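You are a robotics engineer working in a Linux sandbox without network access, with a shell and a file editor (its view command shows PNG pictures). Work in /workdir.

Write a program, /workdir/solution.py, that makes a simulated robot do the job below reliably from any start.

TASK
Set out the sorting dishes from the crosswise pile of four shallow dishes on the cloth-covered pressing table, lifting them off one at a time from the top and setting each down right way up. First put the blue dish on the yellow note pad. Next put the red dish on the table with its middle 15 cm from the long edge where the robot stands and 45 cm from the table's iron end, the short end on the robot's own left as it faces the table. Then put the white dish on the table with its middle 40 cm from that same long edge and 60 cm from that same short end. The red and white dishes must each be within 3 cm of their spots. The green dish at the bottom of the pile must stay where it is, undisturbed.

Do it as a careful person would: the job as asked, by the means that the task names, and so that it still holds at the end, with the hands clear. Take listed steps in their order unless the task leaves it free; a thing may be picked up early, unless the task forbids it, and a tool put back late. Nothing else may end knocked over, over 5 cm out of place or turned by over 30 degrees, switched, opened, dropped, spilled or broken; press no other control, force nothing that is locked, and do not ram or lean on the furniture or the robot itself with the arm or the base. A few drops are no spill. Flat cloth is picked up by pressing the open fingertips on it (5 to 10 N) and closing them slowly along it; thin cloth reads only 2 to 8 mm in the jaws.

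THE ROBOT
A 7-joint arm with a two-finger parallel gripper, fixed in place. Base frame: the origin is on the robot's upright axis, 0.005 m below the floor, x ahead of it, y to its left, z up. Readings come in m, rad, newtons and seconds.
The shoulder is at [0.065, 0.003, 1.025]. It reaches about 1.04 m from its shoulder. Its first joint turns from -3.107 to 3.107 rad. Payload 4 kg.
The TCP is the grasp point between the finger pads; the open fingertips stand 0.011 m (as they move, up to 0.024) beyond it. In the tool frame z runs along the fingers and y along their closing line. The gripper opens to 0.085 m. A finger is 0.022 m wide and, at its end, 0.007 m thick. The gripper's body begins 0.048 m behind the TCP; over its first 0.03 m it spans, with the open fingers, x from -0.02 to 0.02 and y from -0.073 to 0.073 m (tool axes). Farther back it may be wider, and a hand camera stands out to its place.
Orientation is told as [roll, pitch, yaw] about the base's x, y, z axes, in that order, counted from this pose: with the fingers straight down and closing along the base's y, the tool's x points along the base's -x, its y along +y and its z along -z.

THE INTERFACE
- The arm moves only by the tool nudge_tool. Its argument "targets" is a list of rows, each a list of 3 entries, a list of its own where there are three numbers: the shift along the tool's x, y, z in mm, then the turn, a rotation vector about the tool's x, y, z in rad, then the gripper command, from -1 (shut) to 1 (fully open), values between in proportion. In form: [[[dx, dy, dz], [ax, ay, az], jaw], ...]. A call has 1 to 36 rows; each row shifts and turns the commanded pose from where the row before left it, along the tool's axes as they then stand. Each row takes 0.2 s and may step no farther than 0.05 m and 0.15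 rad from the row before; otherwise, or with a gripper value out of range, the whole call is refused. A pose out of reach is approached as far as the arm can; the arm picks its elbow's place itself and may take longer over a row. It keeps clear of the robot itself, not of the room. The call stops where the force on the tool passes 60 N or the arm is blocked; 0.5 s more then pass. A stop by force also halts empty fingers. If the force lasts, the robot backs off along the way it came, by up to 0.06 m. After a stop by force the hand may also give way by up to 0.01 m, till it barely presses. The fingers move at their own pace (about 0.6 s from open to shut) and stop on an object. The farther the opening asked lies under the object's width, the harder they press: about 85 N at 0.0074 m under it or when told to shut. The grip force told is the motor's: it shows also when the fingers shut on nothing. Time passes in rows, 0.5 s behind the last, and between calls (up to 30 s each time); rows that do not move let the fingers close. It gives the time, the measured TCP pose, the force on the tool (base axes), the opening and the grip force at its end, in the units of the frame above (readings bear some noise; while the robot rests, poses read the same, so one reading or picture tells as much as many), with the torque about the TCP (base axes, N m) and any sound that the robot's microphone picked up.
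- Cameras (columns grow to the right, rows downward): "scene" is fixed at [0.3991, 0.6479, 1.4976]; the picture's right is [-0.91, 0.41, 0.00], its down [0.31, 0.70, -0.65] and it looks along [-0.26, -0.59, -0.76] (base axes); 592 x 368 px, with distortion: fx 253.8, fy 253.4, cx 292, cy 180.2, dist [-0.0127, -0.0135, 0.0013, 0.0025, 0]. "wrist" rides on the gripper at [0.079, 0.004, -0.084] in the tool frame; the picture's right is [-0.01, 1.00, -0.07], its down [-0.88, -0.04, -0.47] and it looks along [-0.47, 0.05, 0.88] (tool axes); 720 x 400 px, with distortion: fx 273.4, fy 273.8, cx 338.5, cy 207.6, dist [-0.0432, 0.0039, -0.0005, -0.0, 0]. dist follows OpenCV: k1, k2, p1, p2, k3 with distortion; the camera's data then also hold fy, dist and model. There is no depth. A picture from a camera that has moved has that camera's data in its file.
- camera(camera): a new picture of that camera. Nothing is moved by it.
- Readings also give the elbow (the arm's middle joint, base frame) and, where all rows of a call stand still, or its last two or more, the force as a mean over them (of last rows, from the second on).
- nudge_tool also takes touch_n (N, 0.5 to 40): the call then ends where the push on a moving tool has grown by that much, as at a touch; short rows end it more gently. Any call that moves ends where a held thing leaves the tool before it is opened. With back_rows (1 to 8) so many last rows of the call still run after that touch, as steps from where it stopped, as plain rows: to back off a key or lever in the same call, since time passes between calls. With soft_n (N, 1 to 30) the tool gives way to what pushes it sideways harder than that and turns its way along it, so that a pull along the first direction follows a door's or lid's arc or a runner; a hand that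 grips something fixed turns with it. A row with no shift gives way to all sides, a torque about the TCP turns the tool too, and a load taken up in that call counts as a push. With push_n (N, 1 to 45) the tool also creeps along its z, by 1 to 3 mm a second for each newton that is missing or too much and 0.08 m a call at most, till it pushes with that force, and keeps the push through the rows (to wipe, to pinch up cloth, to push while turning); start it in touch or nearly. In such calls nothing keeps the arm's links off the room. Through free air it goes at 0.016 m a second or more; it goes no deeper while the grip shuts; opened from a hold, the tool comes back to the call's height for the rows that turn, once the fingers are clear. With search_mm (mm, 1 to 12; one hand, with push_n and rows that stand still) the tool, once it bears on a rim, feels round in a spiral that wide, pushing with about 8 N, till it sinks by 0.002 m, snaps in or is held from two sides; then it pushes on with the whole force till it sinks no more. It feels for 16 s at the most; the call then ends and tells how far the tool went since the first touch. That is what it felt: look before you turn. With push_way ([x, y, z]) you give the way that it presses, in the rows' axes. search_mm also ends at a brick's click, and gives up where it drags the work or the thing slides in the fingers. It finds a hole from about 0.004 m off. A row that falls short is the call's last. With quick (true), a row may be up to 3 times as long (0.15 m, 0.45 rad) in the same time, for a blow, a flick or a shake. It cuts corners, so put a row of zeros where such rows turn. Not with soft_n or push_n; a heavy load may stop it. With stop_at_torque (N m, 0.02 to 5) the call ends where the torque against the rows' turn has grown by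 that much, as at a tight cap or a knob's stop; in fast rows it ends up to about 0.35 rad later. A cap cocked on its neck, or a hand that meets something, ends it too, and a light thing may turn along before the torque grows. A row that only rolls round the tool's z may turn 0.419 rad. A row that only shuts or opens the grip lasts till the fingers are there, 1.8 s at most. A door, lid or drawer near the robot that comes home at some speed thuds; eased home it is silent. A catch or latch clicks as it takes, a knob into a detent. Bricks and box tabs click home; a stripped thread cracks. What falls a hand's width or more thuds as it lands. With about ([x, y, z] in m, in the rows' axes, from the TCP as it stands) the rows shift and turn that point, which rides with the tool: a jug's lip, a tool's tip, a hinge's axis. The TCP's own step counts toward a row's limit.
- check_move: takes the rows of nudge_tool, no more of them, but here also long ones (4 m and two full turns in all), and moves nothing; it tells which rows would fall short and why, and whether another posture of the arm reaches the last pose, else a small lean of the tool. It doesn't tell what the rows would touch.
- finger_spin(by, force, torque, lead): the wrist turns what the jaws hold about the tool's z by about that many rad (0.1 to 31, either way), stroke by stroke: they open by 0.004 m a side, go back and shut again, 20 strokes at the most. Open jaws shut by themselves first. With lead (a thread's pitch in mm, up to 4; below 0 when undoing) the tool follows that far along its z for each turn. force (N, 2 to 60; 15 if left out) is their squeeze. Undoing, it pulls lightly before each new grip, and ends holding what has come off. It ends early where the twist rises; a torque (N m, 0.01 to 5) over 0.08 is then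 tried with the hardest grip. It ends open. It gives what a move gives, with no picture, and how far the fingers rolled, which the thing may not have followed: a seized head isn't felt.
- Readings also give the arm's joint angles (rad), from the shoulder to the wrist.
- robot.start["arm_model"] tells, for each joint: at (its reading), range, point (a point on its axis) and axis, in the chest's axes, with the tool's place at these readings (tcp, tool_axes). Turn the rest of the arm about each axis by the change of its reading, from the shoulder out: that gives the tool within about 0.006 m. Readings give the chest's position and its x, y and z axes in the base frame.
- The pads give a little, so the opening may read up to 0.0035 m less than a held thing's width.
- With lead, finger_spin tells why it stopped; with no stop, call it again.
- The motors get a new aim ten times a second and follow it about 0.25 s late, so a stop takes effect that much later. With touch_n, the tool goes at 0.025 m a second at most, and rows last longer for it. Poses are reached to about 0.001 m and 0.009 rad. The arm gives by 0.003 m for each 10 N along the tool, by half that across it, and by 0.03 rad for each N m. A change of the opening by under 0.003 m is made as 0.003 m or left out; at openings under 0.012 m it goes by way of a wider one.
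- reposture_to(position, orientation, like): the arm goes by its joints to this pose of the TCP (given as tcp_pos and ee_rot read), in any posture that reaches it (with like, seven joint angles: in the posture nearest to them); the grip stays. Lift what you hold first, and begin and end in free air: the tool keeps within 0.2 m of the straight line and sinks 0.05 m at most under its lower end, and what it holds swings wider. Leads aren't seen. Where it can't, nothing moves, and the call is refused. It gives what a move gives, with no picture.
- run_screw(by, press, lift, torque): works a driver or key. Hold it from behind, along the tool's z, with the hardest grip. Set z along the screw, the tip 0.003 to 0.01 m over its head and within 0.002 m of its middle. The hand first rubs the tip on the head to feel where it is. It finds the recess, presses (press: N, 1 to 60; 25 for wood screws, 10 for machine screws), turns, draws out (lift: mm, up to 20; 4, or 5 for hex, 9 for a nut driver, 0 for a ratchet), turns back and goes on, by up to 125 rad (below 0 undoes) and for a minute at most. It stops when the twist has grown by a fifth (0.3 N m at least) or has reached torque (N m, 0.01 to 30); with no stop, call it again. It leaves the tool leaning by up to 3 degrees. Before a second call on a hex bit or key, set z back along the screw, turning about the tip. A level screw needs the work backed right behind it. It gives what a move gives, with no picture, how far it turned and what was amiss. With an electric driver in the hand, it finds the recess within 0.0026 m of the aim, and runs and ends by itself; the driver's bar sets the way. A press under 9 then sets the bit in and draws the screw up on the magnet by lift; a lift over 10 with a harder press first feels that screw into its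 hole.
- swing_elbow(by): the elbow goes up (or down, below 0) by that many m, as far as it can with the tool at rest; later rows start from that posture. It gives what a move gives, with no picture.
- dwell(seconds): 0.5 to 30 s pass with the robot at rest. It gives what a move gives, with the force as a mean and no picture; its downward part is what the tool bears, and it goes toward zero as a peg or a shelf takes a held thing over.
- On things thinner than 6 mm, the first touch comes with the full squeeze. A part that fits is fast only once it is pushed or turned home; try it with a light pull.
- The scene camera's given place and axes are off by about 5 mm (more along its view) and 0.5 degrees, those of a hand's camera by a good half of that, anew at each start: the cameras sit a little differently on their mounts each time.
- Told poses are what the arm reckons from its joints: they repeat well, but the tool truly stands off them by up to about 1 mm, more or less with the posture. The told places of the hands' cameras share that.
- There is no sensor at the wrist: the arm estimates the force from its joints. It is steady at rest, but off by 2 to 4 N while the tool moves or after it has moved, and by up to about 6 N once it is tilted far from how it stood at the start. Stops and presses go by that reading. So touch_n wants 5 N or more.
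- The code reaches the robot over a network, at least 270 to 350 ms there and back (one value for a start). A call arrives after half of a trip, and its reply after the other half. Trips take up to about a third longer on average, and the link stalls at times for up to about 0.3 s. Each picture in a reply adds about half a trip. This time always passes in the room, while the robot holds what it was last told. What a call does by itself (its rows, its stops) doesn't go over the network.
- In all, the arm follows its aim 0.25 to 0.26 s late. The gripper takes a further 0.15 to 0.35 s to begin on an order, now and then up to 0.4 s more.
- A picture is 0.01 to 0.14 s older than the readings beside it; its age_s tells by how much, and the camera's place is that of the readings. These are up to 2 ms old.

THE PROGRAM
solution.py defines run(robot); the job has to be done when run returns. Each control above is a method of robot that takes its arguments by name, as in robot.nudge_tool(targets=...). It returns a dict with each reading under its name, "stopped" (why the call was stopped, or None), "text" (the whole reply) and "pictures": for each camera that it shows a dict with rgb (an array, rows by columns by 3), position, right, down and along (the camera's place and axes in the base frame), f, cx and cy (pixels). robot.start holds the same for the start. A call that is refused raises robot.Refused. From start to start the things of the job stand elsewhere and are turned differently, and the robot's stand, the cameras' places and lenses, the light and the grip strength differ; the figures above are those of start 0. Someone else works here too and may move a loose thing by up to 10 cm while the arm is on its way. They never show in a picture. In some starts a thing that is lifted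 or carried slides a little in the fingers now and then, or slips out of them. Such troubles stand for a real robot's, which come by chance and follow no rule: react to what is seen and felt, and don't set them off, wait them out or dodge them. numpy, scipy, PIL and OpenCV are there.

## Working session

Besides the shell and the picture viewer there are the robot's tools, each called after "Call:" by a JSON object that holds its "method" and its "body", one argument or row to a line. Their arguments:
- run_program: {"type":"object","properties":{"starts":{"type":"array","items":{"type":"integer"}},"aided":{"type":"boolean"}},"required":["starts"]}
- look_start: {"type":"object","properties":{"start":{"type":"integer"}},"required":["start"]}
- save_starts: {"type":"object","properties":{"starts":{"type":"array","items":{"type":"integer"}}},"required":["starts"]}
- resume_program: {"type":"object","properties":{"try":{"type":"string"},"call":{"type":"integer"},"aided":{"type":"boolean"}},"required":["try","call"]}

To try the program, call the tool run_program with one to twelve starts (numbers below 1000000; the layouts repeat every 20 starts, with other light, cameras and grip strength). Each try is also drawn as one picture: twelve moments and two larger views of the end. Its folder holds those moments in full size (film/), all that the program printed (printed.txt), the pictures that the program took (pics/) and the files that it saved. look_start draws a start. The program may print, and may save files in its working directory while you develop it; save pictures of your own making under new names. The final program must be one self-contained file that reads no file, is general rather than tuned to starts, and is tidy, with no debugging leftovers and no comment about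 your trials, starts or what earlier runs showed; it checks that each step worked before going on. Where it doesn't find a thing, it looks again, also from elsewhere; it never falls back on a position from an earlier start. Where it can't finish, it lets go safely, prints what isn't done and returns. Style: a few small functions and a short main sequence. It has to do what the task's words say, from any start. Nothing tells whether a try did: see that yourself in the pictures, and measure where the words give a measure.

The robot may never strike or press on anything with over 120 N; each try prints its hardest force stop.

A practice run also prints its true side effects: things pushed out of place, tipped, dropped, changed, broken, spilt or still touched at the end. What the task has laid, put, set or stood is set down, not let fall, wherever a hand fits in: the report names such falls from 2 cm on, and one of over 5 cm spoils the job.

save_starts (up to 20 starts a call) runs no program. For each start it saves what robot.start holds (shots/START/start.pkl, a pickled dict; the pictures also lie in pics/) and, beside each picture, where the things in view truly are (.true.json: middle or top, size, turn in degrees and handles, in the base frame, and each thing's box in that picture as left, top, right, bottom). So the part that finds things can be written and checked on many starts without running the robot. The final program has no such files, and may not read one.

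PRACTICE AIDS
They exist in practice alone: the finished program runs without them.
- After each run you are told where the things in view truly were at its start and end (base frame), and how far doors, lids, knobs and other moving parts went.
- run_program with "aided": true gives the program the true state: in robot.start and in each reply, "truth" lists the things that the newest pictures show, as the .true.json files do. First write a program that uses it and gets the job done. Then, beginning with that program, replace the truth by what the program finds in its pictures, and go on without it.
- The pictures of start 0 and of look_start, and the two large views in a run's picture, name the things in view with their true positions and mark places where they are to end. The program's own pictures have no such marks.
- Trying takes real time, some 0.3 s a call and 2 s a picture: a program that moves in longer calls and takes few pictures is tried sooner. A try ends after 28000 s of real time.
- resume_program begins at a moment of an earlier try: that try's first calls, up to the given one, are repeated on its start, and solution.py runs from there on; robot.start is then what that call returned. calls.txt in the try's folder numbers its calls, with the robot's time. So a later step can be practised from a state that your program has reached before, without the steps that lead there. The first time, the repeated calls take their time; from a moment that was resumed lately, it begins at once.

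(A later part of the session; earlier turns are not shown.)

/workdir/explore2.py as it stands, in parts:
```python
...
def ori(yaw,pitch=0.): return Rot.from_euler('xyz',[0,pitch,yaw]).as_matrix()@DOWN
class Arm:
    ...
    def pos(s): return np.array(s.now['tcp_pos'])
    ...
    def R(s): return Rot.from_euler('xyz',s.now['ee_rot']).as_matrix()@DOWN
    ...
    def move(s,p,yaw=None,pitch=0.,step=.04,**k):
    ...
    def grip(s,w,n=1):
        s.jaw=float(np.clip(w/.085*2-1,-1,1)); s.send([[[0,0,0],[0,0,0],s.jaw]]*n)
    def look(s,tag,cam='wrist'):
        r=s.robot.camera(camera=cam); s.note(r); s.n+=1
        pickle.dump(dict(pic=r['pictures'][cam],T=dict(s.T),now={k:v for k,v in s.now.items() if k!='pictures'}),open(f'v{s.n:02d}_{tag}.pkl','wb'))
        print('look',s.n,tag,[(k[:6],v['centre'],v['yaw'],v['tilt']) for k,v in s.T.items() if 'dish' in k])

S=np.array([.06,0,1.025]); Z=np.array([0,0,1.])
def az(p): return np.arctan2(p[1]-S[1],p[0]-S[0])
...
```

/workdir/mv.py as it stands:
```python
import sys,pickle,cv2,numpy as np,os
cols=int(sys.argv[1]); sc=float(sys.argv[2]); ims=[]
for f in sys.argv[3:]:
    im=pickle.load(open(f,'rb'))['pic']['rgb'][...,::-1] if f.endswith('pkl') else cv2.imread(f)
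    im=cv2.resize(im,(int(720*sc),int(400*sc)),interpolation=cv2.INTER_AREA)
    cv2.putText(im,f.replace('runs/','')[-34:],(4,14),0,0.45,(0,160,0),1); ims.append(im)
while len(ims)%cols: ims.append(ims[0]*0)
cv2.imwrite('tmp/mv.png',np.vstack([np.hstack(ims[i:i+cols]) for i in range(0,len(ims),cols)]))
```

Call:
{"method": "run_program", "body": {
  "starts": [0,7,10],
  "aided": true
}}

```text
start 0: the program ran to its end; ended at 245 s after 93 calls; force stops 0; side effects: none; picture: runs/004_start0/film.png
truly, at the start (base frame, m): button shell dish middle [0.397, 0.313, 0.999], turned 141.0 degrees; yellow note pad middle [0.734, 0.031, 0.954], turned 52.0 degrees; snap dish middle [0.397, 0.313, 0.985], turned 51.0 degrees; pressing table top top [0.414, 0.524, 0.95], turned 51.0 degrees; eyelet dish middle [0.397, 0.313, 0.971], turned 141.0 degrees; button dish middle [0.397, 0.313, 0.957], turned 51.0 degrees
truly, at the end (base frame, m): button shell dish middle [0.734, 0.031, 0.966], turned 93.0 degrees; yellow note pad middle [0.734, 0.031, 0.954], turned 52.0 degrees; snap dish middle [0.396, 0.313, 0.985], turned 51.0 degrees; pressing table top top [0.414, 0.524, 0.95], turned 51.0 degrees; eyelet dish middle [0.397, 0.314, 0.971], turned 141.0 degrees; button dish middle [0.397, 0.313, 0.957], turned 51.0 degrees
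[0.3844 0.3239 1.0306] [0.073, 0.023, -0.71] F [0.7, -1.6, -1.0] w 0.0 67.3 q [3.063, -0.731, 1.63, 1.548, 0.752, 1.473, 0.995] None []
t 189.9 [0.3919 0.3411 1.0311] [0.126, 0.049, -0.723] F [1.7, -0.7, -0.5] w 0.0 67.6 q [3.063, -0.77, 1.587, 1.546, 0.803, 1.447, 0.951] None []
t 198.1 [0.4028 0.358  1.0361] [0.185, 0.077, -0.749] F [-0.1, -0.7, 0.5] w 0.0 68.1 q [3.06, -0.714, 1.667, 1.538, 0.749, 1.337, 0.986] None []
t 207.6 [0.4152 0.3751 1.0428] [0.237, 0.104, -0.775] F [-0.3, -1.9, 0.2] w 0.0 67.9 q [3.063, -0.775, 1.593, 1.515, 0.836, 1.344, 0.909] None []
t 216.3 [0.4322 0.3914 1.0543] [0.304, 0.134, -0.808] F [0.2, -1.3, -0.5] w 0.0 67.3 q [3.06, -0.726, 1.662, 1.492, 0.792, 1.244, 0.932] None []
t 225.1 [0.4446 0.4049 1.0633] [0.349, 0.162, -0.827] F [1.2, -2.1, 0.2] w 0.0 67.4 q [3.063, -0.728, 1.67, 1.471, 0.799, 1.204, 0.92] None []
t 233.1 [0.4677 0.4182 1.0807] [0.414, 0.192, -0.868] F [1.6, -1.9, 1.4] w 0.0 67.8 q [3.063, -0.742, 1.653, 1.429, 0.845, 1.178, 0.88] None []
t 235.5 [0.474  0.4204 1.0854] [0.426, 0.208, -0.883] F [0.3, -2.7, 1.2] w 0.0 67.8 q [3.058, -0.744, 1.653, 1.417, 0.845, 1.168, 0.871] None []
down 0.09179999999999988
t 236.9 [0.474  0.4204 1.0855] [0.426, 0.208, -0.883] F [0.4, -2.7, 1.1] w 0.0259 0.1 q [3.058, -0.744, 1.653, 1.417, 0.845, 1.168, 0.871] None []
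t 237.9 [0.474  0.4204 1.0855] [0.426, 0.208, -0.883] F [0.4, -2.7, 1.1] w 0.0259 0.0 q [3.058, -0.744, 1.653, 1.417, 0.845, 1.168, 0.871] None []
t 239.5 [0.4717 0.4215 1.0854] [0.428, 0.208, -0.892] F [1.5, -1.4, 1.6] w 0.0847 0.1 q [3.061, -0.768, 1.609, 1.424, 0.895, 1.192, 0.824] None []
look 24 after_white [('button', [0.734, 0.031, 0.966], 93.0, 0), ('snap d', [0.396, 0.313, 0.985], 51.0, 0), ('eyelet', [0.397, 0.314, 0.971], 141.0, 0), ('button', [0.397, 0.313, 0.957], 51.0, 0)]
t 240.9 [0.4718 0.4215 1.0854] [0.428, 0.208, -0.892] F [1.5, -1.4, 1.6] w 0.0847 0.0 q [3.061, -0.768, 1.609, 1.424, 0.895, 1.192, 0.824] None []
look 25 after_white [('button', [0.734, 0.031, 0.966], 93.0, 0), ('snap d', [0.396, 0.313, 0.985], 51.0, 0), ('eyelet', [0.397, 0.314, 0.971], 141.0, 0), ('button', [0.397, 0.313, 0.957], 51.0, 0)]
t 244.6 [0.3553 0.2746 1.0839] [-0.002, 0.25, -2.397] F [0.3, -1.6, 0.3] w 0.0847 0.0 q [2.515, -0.229, 1.55, 1.752, 0.3, 1.157, -0.279] None []
look 26 over_green [('button', [0.734, 0.031, 0.966], 93.0, 0), ('snap d', [0.396, 0.313, 0.985], 51.0, 0), ('eyelet', [0.397, 0.314, 0.971], 141.0, 0), ('button', [0.397, 0.313, 0.957], 51.0, 0)]

start 7: the program ran to its end; ended at 188 s after 88 calls; force stops 0; side effects: none; picture: runs/004_start7/film.png
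truly, at the start (base frame, m): button shell dish middle [0.464, 0.224, 0.986], turned 131.0 degrees; yellow note pad middle [0.702, -0.079, 0.94], turned -64.0 degrees; snap dish middle [0.464, 0.224, 0.971], turned 41.0 degrees; pressing table top top [0.517, 0.43, 0.936], turned 41.0 degrees; eyelet dish middle [0.464, 0.224, 0.957], turned 131.0 degrees; pearl button middle [0.421, 0.213, 0.941], turned 41.0 degrees; button dish middle [0.464, 0.224, 0.943], turned 41.0 degrees; pearl button middle [0.447, 0.183, 0.941], turned 41.0 degrees
truly, at the end (base frame, m): button shell dish middle [0.703, -0.079, 0.951], turned 83.0 degrees; yellow note pad middle [0.702, -0.079, 0.94], turned -64.0 degrees; snap dish middle [0.365, 0.339, 0.943], turned 36.0 degrees; pressing table top top [0.517, 0.43, 0.936], turned 41.0 degrees; eyelet dish middle [0.556, 0.37, 0.943], turned 125.0 degrees; pearl button middle [0.421, 0.213, 0.941], turned 41.0 degrees; pearl button middle [0.447, 0.183, 0.941], turned 41.0 degrees; pearl button middle [0.451, 0.239, 0.941], turned 41.0 degrees; button dish middle [0.464, 0.224, 0.943], turned 41.0 degrees; pearl button middle [0.478, 0.209, 0.941], turned 41.0 degrees; pearl button middle [0.481, 0.266, 0.941], turned 41.0 degrees; pearl button middle [0.508, 0.236, 0.941], turned 41.0 degrees
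[0.365, 0.339, 0.943], 36.0, 0), ('eyelet', [0.486, 0.32, 0.978], 133.0, 0), ('button', [0.464, 0.224, 0.943], 41.0, 0)]
t 142.8 [0.4575 0.293  0.998 ] [0.002, -0.002, -0.824] F [0.8, 0.3, -1.1] w 0.0029 64.4 q [3.065, -0.932, 1.597, 1.419, 0.937, 1.641, 0.962] None []
t 151.9 [0.4708 0.3076 0.9967] [0.052, 0.026, -0.859] F [1.1, -1.5, -0.1] w 0.0029 64.7 q [3.063, -0.929, 1.621, 1.407, 0.937, 1.573, 0.953] None []
t 160.7 [0.4866 0.3195 0.9959] [0.096, 0.054, -0.892] F [-1.8, 1.3, -1.0] w 0.0029 65.1 q [3.06, -0.925, 1.649, 1.384, 0.934, 1.511, 0.953] None []
t 163.9 [0.4894 0.3203 0.9966] [0.106, 0.054, -0.894] F [1.1, -1.3, 0.2] w 0.0029 65.2 q [3.06, -0.892, 1.702, 1.386, 0.895, 1.47, 0.983] None []
t 166.7 [0.4926 0.3239 0.9964] [0.117, 0.065, -0.901] F [1.7, 0.2, -0.2] w 0.0029 65.6 q [3.06, -0.894, 1.705, 1.382, 0.894, 1.454, 0.979] None []
t 174.8 [0.5125 0.3365 1.0002] [0.168, 0.087, -0.941] F [1.0, 0.4, 0.2] w 0.0029 65.0 q [3.058, -0.974, 1.595, 1.351, 1.016, 1.489, 0.902] None []
t 178.5 [0.5203 0.3403 1.0025] [0.178, 0.099, -0.956] F [0.2, 0.3, 0.3] w 0.0029 64.4 q [3.061, -0.955, 1.637, 1.328, 0.984, 1.456, 0.92] None []
down 0.038899999999999824
t 179.9 [0.5202 0.3403 1.0024] [0.178, 0.099, -0.956] F [0.1, 0.4, 0.8] w 0.026 0.0 q [3.061, -0.955, 1.637, 1.328, 0.984, 1.456, 0.92] None []
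t 180.9 [0.5202 0.3403 1.0024] [0.178, 0.099, -0.956] F [0.2, 0.3, 0.9] w 0.026 0.1 q [3.061, -0.955, 1.637, 1.328, 0.984, 1.456, 0.92] None []
t 182.3 [0.5201 0.3402 1.0034] [0.18, 0.101, -0.969] F [-0.9, 0.3, 1.1] w 0.0851 0.0 q [3.061, -0.951, 1.637, 1.33, 0.983, 1.452, 0.909] None []
look 24 after_white [('button', [0.703, -0.079, 0.951], 83.0, 0), ('snap d', [0.365, 0.339, 0.943], 36.0, 0), ('eyelet', [0.556, 0.37, 0.943], 125.0, 0), ('button', [0.464, 0.224, 0.943], 41.0, 0)]
t 183.9 [0.5211 0.3409 1.0046] [0.187, 0.108, -0.984] F [-0.4, -0.4, 0.1] w 0.0851 0.1 q [3.056, -0.949, 1.637, 1.333, 0.983, 1.442, 0.892] None []
look 25 after_white [('button', [0.703, -0.079, 0.951], 83.0, 0), ('snap d', [0.365, 0.339, 0.943], 36.0, 0), ('eyelet', [0.556, 0.37, 0.943], 125.0, 0), ('button', [0.464, 0.224, 0.943], 41.0, 0)]
t 187.6 [0.4134 0.1974 1.0698] [0.002, 0.246, -2.644] F [0.3, 0.4, -1.3] w 0.0851 0.0 q [2.349, -0.335, 1.51, 1.784, 0.449, 1.166, -0.442] None []
look 26 over_green [('button', [0.703, -0.079, 0.951], 83.0, 0), ('snap d', [0.365, 0.339, 0.943], 36.0, 0), ('eyelet', [0.556, 0.37, 0.943], 125.0, 0), ('button', [0.464, 0.224, 0.943], 41.0, 0)]

start 10: the program ran to its end; ended at 126 s after 76 calls; force stops 0; side effects: none; picture: runs/004_start10/film.png
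truly, at the start (base frame, m): button shell dish middle [0.303, 0.303, 1.004], turned 142.0 degrees; yellow note pad middle [0.556, 0.118, 0.957], turned -27.0 degrees; snap dish middle [0.303, 0.303, 0.989], turned 52.0 degrees; pressing table top top [0.318, 0.515, 0.953], turned 52.0 degrees; eyelet dish middle [0.303, 0.303, 0.975], turned 142.0 degrees; button dish middle [0.303, 0.303, 0.96], turned 52.0 degrees
truly, at the end (base frame, m): button shell dish middle [0.556, 0.118, 0.968], turned 103.0 degrees; yellow note pad middle [0.556, 0.118, 0.957], turned -27.0 degrees; snap dish middle [0.04, 0.485, 0.96], turned 52.0 degrees; pressing table top top [0.318, 0.515, 0.953], turned 52.0 degrees; eyelet dish middle [0.313, 0.59, 0.96], turned 157.0 degrees; pearl button middle [0.263, 0.284, 0.958], turned 52.0 degrees; pearl button middle [0.294, 0.26, 0.958], turned 52.0 degrees; pearl button middle [0.288, 0.316, 0.958], turned 52.0 degrees; pearl button middle [0.319, 0.291, 0.958], turned 52.0 degrees; button dish middle [0.303, 0.303, 0.96], turned 52.0 degrees; pearl button middle [0.312, 0.347, 0.958], turned 52.0 degrees; pearl button middle [0.344, 0.322, 0.958], turned 52.0 degrees; pencil middle [0.565, 0.473, 0.956], turned 52.0 degrees
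, 1.592] None []
t 103.0 [0.2758 0.2668 1.0162] [-0.004, -0.002, -0.66] F [0.0, -0.2, -1.1] w 0.0031 46.9 q [0.887, 0.126, -0.003, 1.826, 0.003, 1.194, 1.592] None []
look 22 lift_white [('button', [0.556, 0.118, 0.968], 103.0, 0), ('snap d', [0.04, 0.485, 0.96], 52.0, 0), ('eyelet', [0.303, 0.304, 0.995], 142.0, 0), ('button', [0.303, 0.303, 0.96], 52.0, 0)]
t 107.3 [0.2926 0.5469 1.0169] [0.005, 0.0, -0.403] F [0.1, -1.7, -0.8] w 0.0031 47.1 q [1.126, 0.728, -0.099, 0.888, 0.068, 1.522, 1.536] None []
look 23 carry_white [('button', [0.556, 0.118, 0.968], 103.0, 0), ('snap d', [0.04, 0.485, 0.96], 52.0, 0), ('eyelet', [0.31, 0.59, 0.997], 157.0, 0), ('button', [0.303, 0.303, 0.96], 52.0, 0)]
t 108.9 [0.2951 0.5461 0.9927] [-0.002, -0.002, -0.403] F [0.3, -1.7, -0.1] w 0.0031 46.8 q [1.121, 0.742, -0.103, 0.939, 0.072, 1.466, 1.536] None []
t 113.3 [0.2954 0.5466 0.9804] [-0.002, -0.002, -0.403] F [-0.1, -1.6, 0.3] w 0.0031 46.2 q [1.117, 0.747, -0.106, 0.97, 0.075, 1.429, 1.532] stopped in row 18: the force on the tool changed by as much as was asked; the commanded pose now lies on the row's line, as far along as the tool got []
down -0.0007999999999999119
t 114.7 [0.2954 0.5466 0.9804] [0.007, 0.0, -0.403] F [-0.4, -1.7, 0.5] w 0.0258 0.0 q [1.115, 0.74, -0.108, 0.984, 0.073, 1.414, 1.532] None []
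t 115.9 [0.2947 0.5459 1.0102] [-0.002, -0.002, -0.403] F [-0.2, -1.2, -0.2] w 0.0258 0.0 q [1.119, 0.737, -0.11, 0.895, 0.077, 1.515, 1.534] None []
t 119.9 [0.2314 0.5522 1.0675] [0.0, 0.347, -1.977] F [-0.3, -0.9, -0.1] w 0.0853 0.1 q [1.428, 0.398, 0.213, 1.351, -0.063, 1.054, -0.061] None []
look 24 after_white [('button', [0.556, 0.118, 0.968], 103.0, 0), ('snap d', [0.04, 0.485, 0.96], 52.0, 0), ('eyelet', [0.313, 0.59, 0.96], 157.0, 0), ('button', [0.303, 0.303, 0.96], 52.0, 0)]
t 121.8 [0.3419 0.5042 1.0666] [-0.005, 0.349, -1.976] F [-0.2, -0.4, -0.4] w 0.0853 0.1 q [1.155, 0.398, 0.192, 1.353, -0.159, 1.058, 0.229] None []
look 25 after_white [('button', [0.556, 0.118, 0.968], 103.0, 0), ('snap d', [0.04, 0.485, 0.96], 52.0, 0), ('eyelet', [0.313, 0.59, 0.96], 157.0, 0), ('button', [0.303, 0.303, 0.96], 52.0, 0)]
t 125.2 [0.2679 0.2603 1.0872] [0.002, 0.253, -2.246] F [0.1, -1.2, -0.2] w 0.0853 0.0 q [1.204, -0.141, 0.262, 1.883, 0.054, 1.141, -0.061] None []
look 26 over_green [('button', [0.556, 0.118, 0.968], 103.0, 0), ('snap d', [0.04, 0.485, 0.96], 52.0, 0), ('eyelet', [0.313, 0.59, 0.96], 157.0, 0), ('button', [0.303, 0.303, 0.96], 52.0, 0)]
```

```bash
cd /workdir; for s in 0; do sed -E 's/^(look [0-9]+ [a-z_]+).*/\1/; s/ F \[[^]]*\]//' runs/004_start$s/printed.txt | grep -v -E '^(chest|torque|t:|tcp|ee_|force|width|gripper)'| cut -c1-150 | head -42; done
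```

```text
joint angles: [0.278, -0.136, 0.023, 1.187, 0.01, 1.789, 0.0]
elbow: [0.0069, -0.021, 1.442]
look 1 survey
t 10.4 [0.2626 0.2313 1.3032] [-0.005, 0.3, -2.29] w 0.0852 0.1 q [0.492, -0.133, -0.257, 1.175, -0.07, 1.796, 0.075] None []
look 2 survey
t 15.8 [0.0979 0.3064 1.3016] [0.002, 0.302, -1.696] w 0.0852 0.1 q [2.173, -0.18, 0.51, 1.201, 0.155, 1.798, -0.155] None []
look 3 survey
t 19.2 [0.0763 0.3492 1.2844] [0.0, 0.314, -1.65] w 0.0852 0.1 q [3.035, -0.281, 0.998, 1.225, 0.401, 1.77, -0.391] None []
look 4 end
t 22.1 [0.3143 0.3179 1.1189] [0.0, 0.248, -2.395] w 0.0852 0.1 q [2.705, -0.211, 1.559, 1.639, 0.314, 1.281, -0.431] None []
look 5 over_blue
t 24.1 [0.397  0.2304 1.1193] [-0.002, 0.253, -2.391] w 0.0852 0.1 q [2.393, -0.349, 1.436, 1.639, 0.401, 1.306, -0.229] None []
look 6 over_blue
t 27.9 [0.3702 0.2802 1.0461] [0.0, 0.002, -0.682] w 0.0259 0.1 q [2.998, -0.808, 1.436, 1.567, 0.803, 1.669, 0.941] None []
look 7 pre_blue
t 29.4 [0.3692 0.2797 1.0251] [-0.002, 0.0, -0.682] w 0.0259 0.0 q [2.997, -0.829, 1.454, 1.62, 0.822, 1.625, 0.92] None []
t 32.4 [0.3698 0.28   1.0189] [0.0, 0.0, -0.682] w 0.0259 0.1 q [2.995, -0.836, 1.461, 1.634, 0.831, 1.611, 0.913] stopped in row 11: the force on the
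touch 0.026899999999999924
t 33.4 [0.3697 0.2798 1.0199] [-0.002, 0.0, -0.682] w 0.0259 0.0 q [2.995, -0.836, 1.461, 1.63, 0.829, 1.613, 0.915] None []
t 35.0 [0.3698 0.2798 1.02  ] [0.0, 0.0, -0.684] w 0.0029 79.8 q [2.995, -0.836, 1.461, 1.63, 0.829, 1.613, 0.915] None []
t 36.4 [0.3697 0.2797 1.0401] [-0.002, 0.0, -0.682] w 0.0029 78.4 q [2.997, -0.812, 1.443, 1.583, 0.806, 1.655, 0.937] None []
look 8 lift_blue
t 41.9 [0.6909 0.0299 1.0413] [0.004, 0.005, -1.524] w 0.0029 79.1 q [2.899, -1.045, 1.775, 0.562, 1.112, 1.904, 1.274] None []
look 9 carry_blue
t 43.8 [0.6912 0.0285 0.9983] [0.004, 0.002, -1.524] w 0.0029 79.7 q [2.829, -1.084, 1.761, 0.728, 1.103, 1.808, 1.192] None []
t 47.3 [0.6913 0.0279 0.9912] [0.002, 0.0, -1.524] w 0.0029 79.2 q [2.822, -1.091, 1.761, 0.75, 1.105, 1.794, 1.182] stopped in row 14: the force on t
down 0.0041999999999999815
t 48.7 [0.6913 0.0281 0.9911] [-0.002, -0.007, -1.523] w 0.0259 0.0 q [2.829, -1.091, 1.766, 0.742, 1.11, 1.801, 1.183] None []
t 49.9 [0.6904 0.0282 1.0214] [0.002, 0.002, -1.524] w 0.0259 0.1 q [2.862, -1.063, 1.763, 0.649, 1.108, 1.861, 1.23] None []
t 53.1 [0.6652 0.0881 1.0728] [0.005, 0.351, -3.093] w 0.0852 0.1 q [2.674, -0.749, 1.845, 1.232, 0.929, 1.36, -0.644] None []
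look 10 after_blue
t 55.1 [ 0.6702 -0.0322  1.0737] [-0.009, 0.349, -3.101] w 0.0852 0.0 q [2.421, -0.775, 1.789, 1.227, 0.89, 1.346, -0.422] None []
look 11 after_blue
t 59.2 [0.3134 0.3184 1.1026] [0.007, 0.244, -2.391] w 0.0852 0.1 q [2.784, -0.358, 1.461, 1.681, 0.504, 1.311, -0.628] None []
look 12 over_red
t 61.3 [0.3961 0.2291 1.1046] [-0.007, 0.25, -2.391] w 0.0852 0.0 q [2.477, -0.518, 1.323, 1.681, 0.599, 1.365, -0.433] None []
look 13 over_red
t 63.5 [0.3721 0.3168 1.0486] [0.002, 0.063, -2.288] w 0.0257 0.1 q [3.058, -0.71, 1.581, 1.541, 0.747, 1.536, -0.607] None []
look 14 pre_red
t 64.9 [0.3719 0.3162 1.0465] [0.002, 0.063, -2.288] w 0.0257 0.0 q [3.06, -0.653, 1.663, 1.545, 0.684, 1.484, -0.548] None []
t 71.2 [0.3738 0.3216 1.0306] [-0.016, 0.073, -2.302] w 0.0257 0.0 q [3.061, -0.654, 1.702, 1.578, 0.677, 1.415, -0.555] None []
t 77.3 [0.3787 0.3281 1.0179] [-0.033, 0.091, -2.332] w 0.0257 0.0 q [3.06, -0.695, 1.686, 1.6, 0.717, 1.382, -0.611] None []
```

```bash
cd /workdir; R=runs/004_start7; Q=runs/004_start10; python3 mv.py 3 0.8 $R/v01* $R/v02* $R/v03* $Q/v01* $Q/v02* $Q/v03* $R/v04* $Q/v04* $R/v19* $Q/v19* $Q/v21* $Q/v24*
```

```text
(no output)
```

View /workdir/tmp/mv.png

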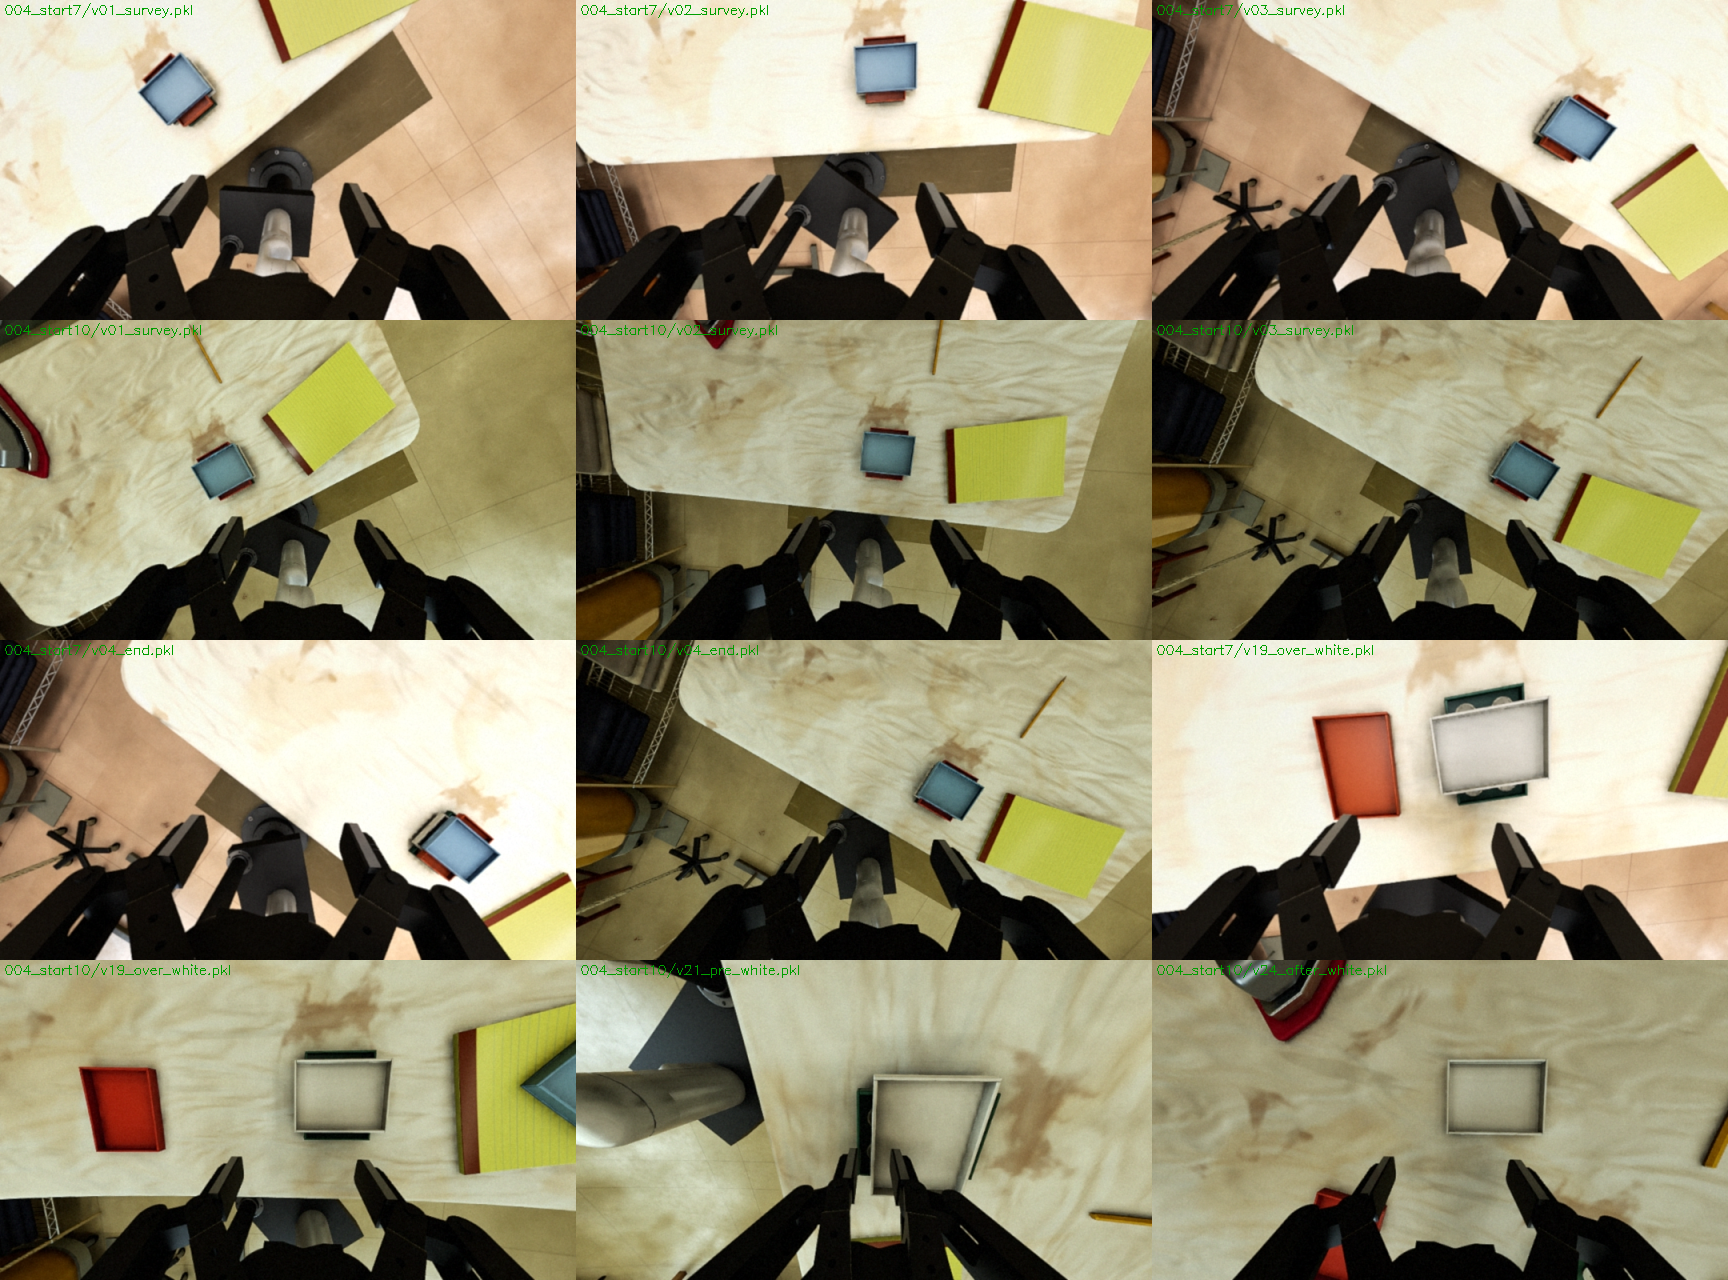

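```bash
cd /workdir; python3 - <<'E'
s=open('explore2.py').read()
s=s[:s.index('S=np.array([.06')]+'''
LOG=open('log.txt','w')
import builtins
def print(*a): builtins.print(*a,file=LOG,flush=True)
S=np.array([.06,0,1.025]); Z=np.array([0,0,1.])
def wrap(a): return (a+np.pi)%(2*np.pi)-np.pi
def az(p): return np.arctan2(p[1]-S[1],p[0]-S[0])
def rad(a): return np.array([np.cos(a),np.sin(a),0])
def goto(a,p,yaw,tilt=0.):
    d=p-.3095*ori(yaw,tilt)[:,2]-S; A,B=.4208,.3144
    r=np.hypot(*d[:2]); rm=np.sqrt(.725**2-d[2]**2); q1=np.arctan2(d[1],d[0])
    if r>rm: p=p-rad(q1)*(r-rm); print('clamped',r-rm); r=rm
    D=np.hypot(r,d[2]); q4=np.pi-np.arccos((A*A+B*B-D*D)/2/A/B); q2=np.arctan2(r,d[2])-np.arccos((A*A+D*D-B*B)/2/A/D)
    try: a.now=a.robot.reposture_to(position=p.tolist(),orientation=[0,tilt,wrap(yaw)],like=[q1,q2,0,q4,0,np.pi-tilt-q2-q4,wrap(np.pi-q1+yaw)])
    except a.robot.Refused as e: builtins.print('REFUSED',e,p,yaw,tilt); a.move(p,yaw,tilt); return
    a.yaw=yaw; print('goto',a.now['t'],a.pos-p,a.now['joint angles'],a.now['stopped'])
def view(a,eye,tag,lean=-.15):
    yaw=az(eye)-np.pi; tilt=a.dip+lean
    goto(a,eye-ori(yaw,tilt)@np.array([.08,0,-.083]),yaw,tilt); a.look(tag)
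def run(robot):
    a=Arm(robot); T=a.T
    al=a.R.T@robot.start['pictures']['wrist']['along']; a.dip=np.arctan2(-al[0],al[2])
    tb=T['pressing table top']; th=np.radians(tb['yaw']); u=np.array([np.cos(th),np.sin(th),0]); v=np.array([-u[1],u[0],0])
    o=np.array(tb['top'])-u*.345+v*.65
    P=lambda x,y,z=0:o+u*x-v*y+Z*z
    b=az(T['button shell dish']['centre'])
    for i,d in enumerate((-.5,.1,.7)):
        view(a,S+rad(b+d)*.46+Z*.40,'survey',-.05)
    view(a,P(.15,.15,.35),'end',-.05)
    for i,(name,yaw) in enumerate(zip(('button shell dish','snap dish','eyelet dish'),(th-np.pi/2,th-np.pi,th-np.pi/2))):
        col={'b':'blue','s':'red','e':'white'}[name[0]]
        c=np.array(T[name]['centre'])
        for k in (1,-1): view(a,c+Z*.24+k*.06*rad(az(c)+np.pi/2),'over_'+col)
        d=T[name]; c=np.array(d['centre']); c[2]=d['foot_top_z'][0]
        g=[np.array([*T['yellow note pad']['centre'][:2],T['yellow note pad']['foot_top_z'][1]]),P(.15,.45),P(.4,.6)][i]
        off=-rad(yaw+np.pi/2)*(d['size'][1]/2-.0015)
        goto(a,c+off+Z*.11,yaw)
        a.jaw=.026/.085*2-1
        a.move(c+off+Z*.055,yaw,step=.015); a.look('pre_'+col)
        a.move(c+off+Z*.033); a.move(c+off+Z*.015,step=.001,touch_n=6); t=a.pos[2]-c[2]
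        a.move(a.pos+Z*.001)
        a.grip(0); z0=a.pos[2]-c[2]
        a.move(a.pos+Z*.02,step=.01); a.look('lift_'+col)
        if col!='red': yaw=az(g)-np.pi/2
        off=-rad(yaw+np.pi/2)*(d['size'][1]/2-.0015)
        q=g+off; q[2]=a.pos[2]
        st=a.move(q,yaw,step=.02); a.look('carry_'+col); err=np.linalg.norm(a.pos-q)
        if st: builtins.print(st)
        else:
            a.move(g+off+Z*(z0+.012),step=.02); a.move(g+off+Z*(z0-.01),step=.001,touch_n=6)
        builtins.print(col,'touch %.4f carry %.4f down %.4f'%(t,err,a.pos[2]-g[2]-z0),a.now['width'],a.now['joint angles'][2])
        a.grip(.026); a.move(a.pos+Z*.03,step=.02); a.jaw=1.; a.move(a.pos+Z*.05-rad(az(g))*.04,step=.02)
        if st: g=np.array(T[name]['centre'])
        for k in (1,-1): view(a,g+Z*.24+k*.06*rad(az(g)+np.pi/2),'after_'+col)
    view(a,c+Z*.24,'over_green')
'''
open('solution.py','w').write(s)
E
cp solution.py explore3.py
```

```text
(no output)
```

Call:
{"method": "run_program", "body": {
  "starts": [0,1,3,6,7,9,12,18,19],
  "aided": true
}}

```text
start 0: the program ran to its end; ended at 157 s after 85 calls; force stops 0; side effects: none; picture: runs/005_start0/film.png
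truly, at the start (base frame, m): button shell dish middle [0.397, 0.313, 0.999], turned 141.0 degrees; yellow note pad middle [0.734, 0.031, 0.954], turned 52.0 degrees; snap dish middle [0.397, 0.313, 0.985], turned 51.0 degrees; pressing table top top [0.414, 0.524, 0.95], turned 51.0 degrees; eyelet dish middle [0.397, 0.313, 0.971], turned 141.0 degrees; button dish middle [0.397, 0.313, 0.957], turned 51.0 degrees
truly, at the end (base frame, m): button shell dish middle [0.734, 0.032, 0.966], turned 93.0 degrees; yellow note pad middle [0.734, 0.031, 0.954], turned 52.0 degrees; snap dish middle [0.135, 0.499, 0.957], turned 51.0 degrees; pressing table top top [0.414, 0.524, 0.95], turned 51.0 degrees; eyelet dish middle [0.411, 0.598, 0.957], turned 150.0 degrees; pearl button middle [0.356, 0.295, 0.956], turned 51.0 degrees; pearl button middle [0.387, 0.269, 0.956], turned 51.0 degrees; pearl button middle [0.381, 0.326, 0.956], turned 51.0 degrees; button dish middle [0.397, 0.313, 0.957], turned 51.0 degrees; pearl button middle [0.412, 0.3, 0.956], turned 51.0 degrees; pearl button middle [0.406, 0.357, 0.956], turned 51.0 degrees; pearl button middle [0.437, 0.331, 0.956], turned 51.0 degrees
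REFUSED it found no way there; nothing moved [0.1116 0.42   1.3158] -1.6931008015828697 0.44172391420571766
REFUSED it found no way there; nothing moved [-0.0891  0.6512  1.1908] -1.3457598730184168 0.44172391420571766
blue touch 0.0258 carry 0.0023 down -0.0003 0.0029 0.241
red touch 0.0259 carry 0.0009 down 0.0006 0.0029 -0.155
REFUSED it found no way there; nothing moved [0.075  0.4598 1.085 ] -1.6033788585446465 0.3417239142057177
white touch 0.0261 carry 0.0011 down 0.0000 0.0029 -0.044

start 1: the program ran to its end; ended at 153 s after 82 calls; force stops 0; side effects: none; picture: runs/005_start1/film.png
truly, at the start (base frame, m): button shell dish middle [0.437, -0.03, 0.985], turned 94.0 degrees; yellow note pad middle [0.575, -0.338, 0.94], turned 50.0 degrees; snap dish middle [0.437, -0.03, 0.971], turned 4.0 degrees; pressing table top top [0.602, 0.103, 0.936], turned 4.0 degrees; eyelet dish middle [0.437, -0.03, 0.957], turned 94.0 degrees; button dish middle [0.437, -0.03, 0.943], turned 4.0 degrees
truly, at the end (base frame, m): button shell dish middle [0.577, -0.339, 0.951], turned 57.0 degrees; yellow note pad middle [0.575, -0.338, 0.94], turned 50.0 degrees; snap dish middle [0.394, 0.289, 0.943], turned 4.0 degrees; pressing table top top [0.602, 0.103, 0.936], turned 4.0 degrees; eyelet dish middle [0.655, 0.157, 0.943], turned 105.0 degrees; pearl button middle [0.396, -0.013, 0.942], turned 4.0 degrees; pearl button middle [0.399, -0.053, 0.942], turned 4.0 degrees; pearl button middle [0.435, -0.01, 0.942], turned 4.0 degrees; button dish middle [0.437, -0.03, 0.943], turned 4.0 degrees; pearl button middle [0.438, -0.05, 0.942], turned 4.0 degrees; pearl button middle [0.475, -0.007, 0.942], turned 4.0 degrees; pearl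 button middle [0.478, -0.047, 0.942], turned 4.0 degrees; pencil middle [0.681, -0.111, 0.94], turned 4.0 degrees
truly, parts that move: table iron steam key slides from 0 (shut) to 4 (open) mm: -0 at the start, -0 to -0 on the way, -0 at the end
blue touch 0.0262 carry 0.0004 down 0.0002 0.0027 0.251
red touch 0.0265 carry 0.0020 down 0.0005 0.0027 -0.199
white touch 0.0265 carry 0.0012 down 0.0003 0.0027 -0.106

start 3: the program ran to its end; ended at 158 s after 84 calls; force stops 0; side effects: none; picture: runs/005_start3/film.png
truly, at the start (base frame, m): button shell dish middle [0.363, 0.293, 0.993], turned 141.0 degrees; yellow note pad middle [0.699, 0.225, 0.95], turned 112.0 degrees; snap dish middle [0.363, 0.293, 0.98], turned 51.0 degrees; pressing table top top [0.381, 0.505, 0.946], turned 51.0 degrees; eyelet dish middle [0.363, 0.293, 0.966], turned 141.0 degrees; button dish middle [0.363, 0.293, 0.953], turned 51.0 degrees
truly, at the end (base frame, m): button shell dish middle [0.698, 0.226, 0.96], turned 109.0 degrees; yellow note pad middle [0.699, 0.225, 0.95], turned 112.0 degrees; snap dish middle [0.104, 0.48, 0.953], turned 51.0 degrees; pressing table top top [0.381, 0.505, 0.946], turned 51.0 degrees; eyelet dish middle [0.376, 0.579, 0.953], turned 151.0 degrees; pearl button middle [0.323, 0.275, 0.951], turned 51.0 degrees; pearl button middle [0.354, 0.25, 0.951], turned 51.0 degrees; pearl button middle [0.348, 0.306, 0.951], turned 51.0 degrees; button dish middle [0.363, 0.293, 0.953], turned 51.0 degrees; pearl button middle [0.379, 0.281, 0.951], turned 51.0 degrees; pearl button middle [0.373, 0.337, 0.951], turned 51.0 degrees; pearl button middle [0.404, 0.312, 0.951], turned 51.0 degrees; pencil middle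 [0.629, 0.461, 0.949], turned 51.0 degrees
truly, parts that move: table iron steam key slides from 0 (shut) to 4 (open) mm: -0 at the start, -0 to -0 on the way, -0 at the end
REFUSED it found no way there; nothing moved [0.1021 0.4106 1.3199] -1.672971439457958 0.34437526807495816
REFUSED it found no way there; nothing moved [-0.1173  0.6226  1.1909] -1.2933271870006287 0.34437526807495816
blue touch 0.0269 carry 0.0016 down -0.0010 0.0028 0.14
red touch 0.0264 carry 0.0013 down 0.0004 0.0028 -0.19
white touch 0.0269 carry 0.0007 down -0.0005 0.0028 -0.073

start 6: the program ran to its end; ended at 150 s after 83 calls; force stops 0; side effects: none; picture: runs/005_start6/film.png
truly, at the start (base frame, m): button shell dish middle [0.462, 0.234, 0.998], turned 133.0 degrees; yellow note pad middle [0.741, -0.077, 0.953], turned -156.0 degrees; snap dish middle [0.462, 0.234, 0.984], turned 43.0 degrees; pressing table top top [0.509, 0.441, 0.949], turned 43.0 degrees; eyelet dish middle [0.462, 0.234, 0.97], turned 133.0 degrees; pearl button middle [0.419, 0.221, 0.954], turned 43.0 degrees
truly, at the end (base frame, m): button shell dish middle [0.74, -0.077, 0.964], turned 84.0 degrees; yellow note pad middle [0.741, -0.077, 0.953], turned -156.0 degrees; snap dish middle [0.23, 0.455, 0.956], turned 43.0 degrees; pressing table top top [0.509, 0.441, 0.949], turned 43.0 degrees; eyelet dish middle [0.515, 0.515, 0.956], turned 139.0 degrees; pearl button middle [0.419, 0.221, 0.954], turned 43.0 degrees; pearl button middle [0.446, 0.192, 0.954], turned 43.0 degrees; pearl button middle [0.448, 0.248, 0.954], turned 43.0 degrees; button dish middle [0.462, 0.234, 0.956], turned 43.0 degrees; pearl button middle [0.475, 0.219, 0.954], turned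 43.0 degrees; pearl button middle [0.478, 0.276, 0.954], turned 43.0 degrees; pearl button middle [0.505, 0.246, 0.954], turned 43.0 degrees
REFUSED it found no way there; nothing moved [0.1984 0.3868 1.3207] -1.9144467100033835 0.32622877450232685
blue touch 0.0275 carry 0.0022 down 0.0001 0.0027 0.197
red touch 0.0274 carry 0.0018 down 0.0000 0.0027 -0.157
white touch 0.0273 carry 0.0014 down 0.0006 0.0027 -0.108

start 7: the program ran to its end; ended at 150 s after 83 calls; force stops 0; side effects: none; picture: runs/005_start7/film.png
truly, at the start (base frame, m): button shell dish middle [0.464, 0.224, 0.986], turned 131.0 degrees; yellow note pad middle [0.702, -0.079, 0.94], turned -64.0 degrees; snap dish middle [0.464, 0.224, 0.971], turned 41.0 degrees; pressing table top top [0.517, 0.43, 0.936], turned 41.0 degrees; eyelet dish middle [0.464, 0.224, 0.957], turned 131.0 degrees; pearl button middle [0.421, 0.213, 0.941], turned 41.0 degrees; button dish middle [0.464, 0.224, 0.943], turned 41.0 degrees; pearl button middle [0.447, 0.183, 0.941], turned 41.0 degrees
truly, at the end (base frame, m): button shell dish middle [0.703, -0.077, 0.951], turned 83.0 degrees; yellow note pad middle [0.702, -0.079, 0.94], turned -64.0 degrees; snap dish middle [0.239, 0.454, 0.943], turned 41.0 degrees; pressing table top top [0.517, 0.43, 0.936], turned 41.0 degrees; eyelet dish middle [0.527, 0.504, 0.943], turned 137.0 degrees; pearl button middle [0.421, 0.213, 0.941], turned 41.0 degrees; pearl button middle [0.448, 0.183, 0.941], turned 41.0 degrees; pearl button middle [0.451, 0.239, 0.941], turned 41.0 degrees; button dish middle [0.464, 0.224, 0.943], turned 41.0 degrees; pearl button middle [0.478, 0.209, 0.941], turned 41.0 degrees; pearl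 button middle [0.481, 0.266, 0.941], turned 41.0 degrees; pearl button middle [0.508, 0.236, 0.941], turned 41.0 degrees
REFUSED it found no way there; nothing moved [0.2118 0.3979 1.3149] -1.9353351918923392 0.46664112322809176
blue touch 0.0276 carry 0.0011 down -0.0006 0.0029 0.211
red touch 0.0273 carry 0.0022 down -0.0006 0.0029 -0.155
white touch 0.0271 carry 0.0015 down -0.0001 0.0029 -0.068

start 9: the program ran to its end; ended at 158 s after 84 calls; force stops 0; side effects: none; picture: runs/005_start9/film.png
truly, at the start (base frame, m): button shell dish middle [0.375, 0.237, 0.997], turned 139.0 degrees; yellow note pad middle [0.601, 0.011, 0.953], turned -103.0 degrees; snap dish middle [0.375, 0.237, 0.983], turned 49.0 degrees; pressing table top top [0.4, 0.448, 0.949], turned 49.0 degrees; eyelet dish middle [0.375, 0.237, 0.969], turned 139.0 degrees; button dish middle [0.375, 0.237, 0.956], turned 49.0 degrees
truly, at the end (base frame, m): button shell dish middle [0.601, 0.011, 0.964], turned 91.0 degrees; yellow note pad middle [0.601, 0.011, 0.953], turned -103.0 degrees; snap dish middle [0.122, 0.434, 0.956], turned 49.0 degrees; pressing table top top [0.4, 0.448, 0.949], turned 49.0 degrees; eyelet dish middle [0.398, 0.523, 0.956], turned 147.0 degrees; pearl button middle [0.333, 0.22, 0.954], turned 49.0 degrees; pearl button middle [0.364, 0.194, 0.954], turned 49.0 degrees; pearl button middle [0.36, 0.251, 0.954], turned 49.0 degrees; button dish middle [0.375, 0.237, 0.956], turned 49.0 degrees; pearl button middle [0.39, 0.224, 0.954], turned 49.0 degrees; pearl button middle [0.386, 0.281, 0.954], turned 49.0 degrees; pearl button middle [0.416, 0.254, 0.954], turned 49.0 degrees
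truly, parts that move: table iron steam key slides from 0 (shut) to 4 (open) mm: -0 at the start, -0 to -0 on the way, -0 at the end
REFUSED it found no way there; nothing moved [0.1548 0.4126 1.3157] -1.7965694759566782 0.44324949687159987
REFUSED it found no way there; nothing moved [-0.096   0.5934  1.1897] -1.313775240369631 0.44324949687159987
blue touch 0.0267 carry 0.0008 down -0.0001 0.0028 0.232
red touch 0.0268 carry 0.0007 down -0.0006 0.0028 -0.26
white touch 0.0270 carry 0.0015 down -0.0008 0.0028 -0.157

start 12: the program ran to its end; ended at 163 s after 85 calls; force stops 0; side effects: none; picture: runs/005_start12/film.png
truly, at the start (base frame, m): button shell dish middle [0.339, 0.244, 0.991], turned 133.0 degrees; yellow note pad middle [0.6, -0.023, 0.947], turned 25.0 degrees; snap dish middle [0.339, 0.244, 0.977], turned 43.0 degrees; pressing table top top [0.384, 0.451, 0.943], turned 43.0 degrees; eyelet dish middle [0.339, 0.244, 0.963], turned 133.0 degrees; button dish middle [0.339, 0.244, 0.95], turned 43.0 degrees
truly, at the end (base frame, m): button shell dish middle [0.6, -0.024, 0.957], turned 88.0 degrees; yellow note pad middle [0.6, -0.023, 0.947], turned 25.0 degrees; snap dish middle [0.106, 0.464, 0.95], turned 43.0 degrees; pressing table top top [0.384, 0.451, 0.943], turned 43.0 degrees; eyelet dish middle [0.391, 0.525, 0.95], turned 148.0 degrees; pearl button middle [0.296, 0.231, 0.948], turned 43.0 degrees; pearl button middle [0.323, 0.202, 0.948], turned 43.0 degrees; pearl button middle [0.325, 0.258, 0.948], turned 43.0 degrees; pearl button middle [0.352, 0.229, 0.948], turned 43.0 degrees; button dish middle [0.339, 0.244, 0.95], turned 43.0 degrees; pearl button middle [0.354, 0.286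, 0.948], turned 43.0 degrees; pearl button middle [0.381, 0.256, 0.948], turned 43.0 degrees
truly, parts that move: table iron steam key slides from 0 (shut) to 4 (open) mm: -0 at the start, -0 to -0 on the way, -0 at the end
REFUSED it found no way there; nothing moved [0.1235 0.4138 1.3174] -1.7230164610693177 0.39958252104238684
REFUSED it found no way there; nothing moved [-0.0902  0.6434  1.1854] -1.341444901548848 0.39958252104238684
blue touch 0.0262 carry 0.0020 down -0.0003 0.0032 0.333
red touch 0.0265 carry 0.0017 down -0.0001 0.0032 -0.227
REFUSED it found no way there; nothing moved [0.0469 0.4182 1.0801] -1.5394622573001389 0.2995825210423868
white touch 0.0259 carry 0.0023 down 0.0004 0.0032 -0.113

start 18: the program ran to its end; ended at 158 s after 84 calls; force stops 0; side effects: none; picture: runs/005_start18/film.png
truly, at the start (base frame, m): button shell dish middle [0.364, 0.189, 0.987], turned 130.0 degrees; yellow note pad middle [0.634, -0.094, 0.945], turned 59.0 degrees; snap dish middle [0.364, 0.189, 0.974], turned 40.0 degrees; pressing table top top [0.421, 0.394, 0.94], turned 40.0 degrees; eyelet dish middle [0.364, 0.189, 0.96], turned 130.0 degrees; button dish middle [0.364, 0.189, 0.947], turned 40.0 degrees
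truly, at the end (base frame, m): button shell dish middle [0.634, -0.094, 0.955], turned 81.0 degrees; yellow note pad middle [0.634, -0.094, 0.945], turned 59.0 degrees; snap dish middle [0.143, 0.422, 0.947], turned 40.0 degrees; pressing table top top [0.421, 0.394, 0.94], turned 40.0 degrees; eyelet dish middle [0.431, 0.467, 0.947], turned 142.0 degrees; pearl button middle [0.32, 0.179, 0.946], turned 40.0 degrees; pearl button middle [0.346, 0.148, 0.946], turned 40.0 degrees; pearl button middle [0.351, 0.205, 0.946], turned 40.0 degrees; button dish middle [0.364, 0.189, 0.947], turned 40.0 degrees; pearl button middle [0.377, 0.174, 0.946], turned 40.0 degrees; pearl button middle [0.382, 0.23, 0.946], turned 40.0 degrees; pearl button middle [0.407, 0.2, 0.946], turned 40.0 degrees
truly, parts that move: table iron steam key slides from 0 (shut) to 4 (open) mm: -0 at the start, -0 to -0 on the way, -0 at the end
REFUSED it found no way there; nothing moved [0.1876 0.3921 1.32  ] -1.8853623003530446 0.34071986031866736
REFUSED it found no way there; nothing moved [-0.0419  0.6047  1.185 ] -1.4039171886011053 0.34071986031866736
blue touch 0.0269 carry 0.0012 down 0.0053 0.0031 0.351
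red touch 0.0266 carry 0.0004 down 0.0005 0.0031 -0.269
white touch 0.0263 carry 0.0011 down 0.0005 0.0031 -0.113

start 19: the program ran to its end; ended at 151 s after 84 calls; force stops 0; side effects: none; picture: runs/005_start19/film.png
truly, at the start (base frame, m): button shell dish middle [0.349, 0.34, 0.986], turned 140.0 degrees; yellow note pad middle [0.543, 0.186, 0.94], turned -16.0 degrees; snap dish middle [0.349, 0.34, 0.972], turned 50.0 degrees; pressing table top top [0.369, 0.551, 0.936], turned 50.0 degrees; eyelet dish middle [0.349, 0.34, 0.958], turned 140.0 degrees; button dish middle [0.349, 0.34, 0.943], turned 50.0 degrees
truly, at the end (base frame, m): button shell dish middle [0.543, 0.185, 0.951], turned 111.0 degrees; yellow note pad middle [0.543, 0.186, 0.94], turned -16.0 degrees; snap dish middle [0.089, 0.531, 0.943], turned 50.0 degrees; pressing table top top [0.369, 0.551, 0.936], turned 50.0 degrees; eyelet dish middle [0.366, 0.626, 0.943], turned 154.0 degrees; pearl button middle [0.309, 0.322, 0.942], turned 50.0 degrees; pearl button middle [0.339, 0.297, 0.942], turned 50.0 degrees; pearl button middle [0.334, 0.353, 0.942], turned 50.0 degrees; pearl button middle [0.365, 0.327, 0.942], turned 50.0 degrees; button dish middle [0.349, 0.34, 0.943], turned 50.0 degrees; pearl button middle [0.36, 0.384, 0.942], turned 50.0 degrees; pearl button middle [0.39, 0.358, 0.942], turned 50.0 degrees
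REFUSED it found no way there; nothing moved [0.0619 0.415  1.3189] -1.575290391037114 0.36606024862937486
blue touch 0.0267 carry 0.0004 down 0.0004 0.0029 0.162
red touch 0.0264 carry 0.0023 down 0.0072 0.0029 -0.115
REFUSED it found no way there; nothing moved [0.0336 0.4783 1.0749] -1.5156560069739229 0.26606024862937483
white touch 0.0273 carry 0.0016 down 0.0053 0.0029 -0.087
```

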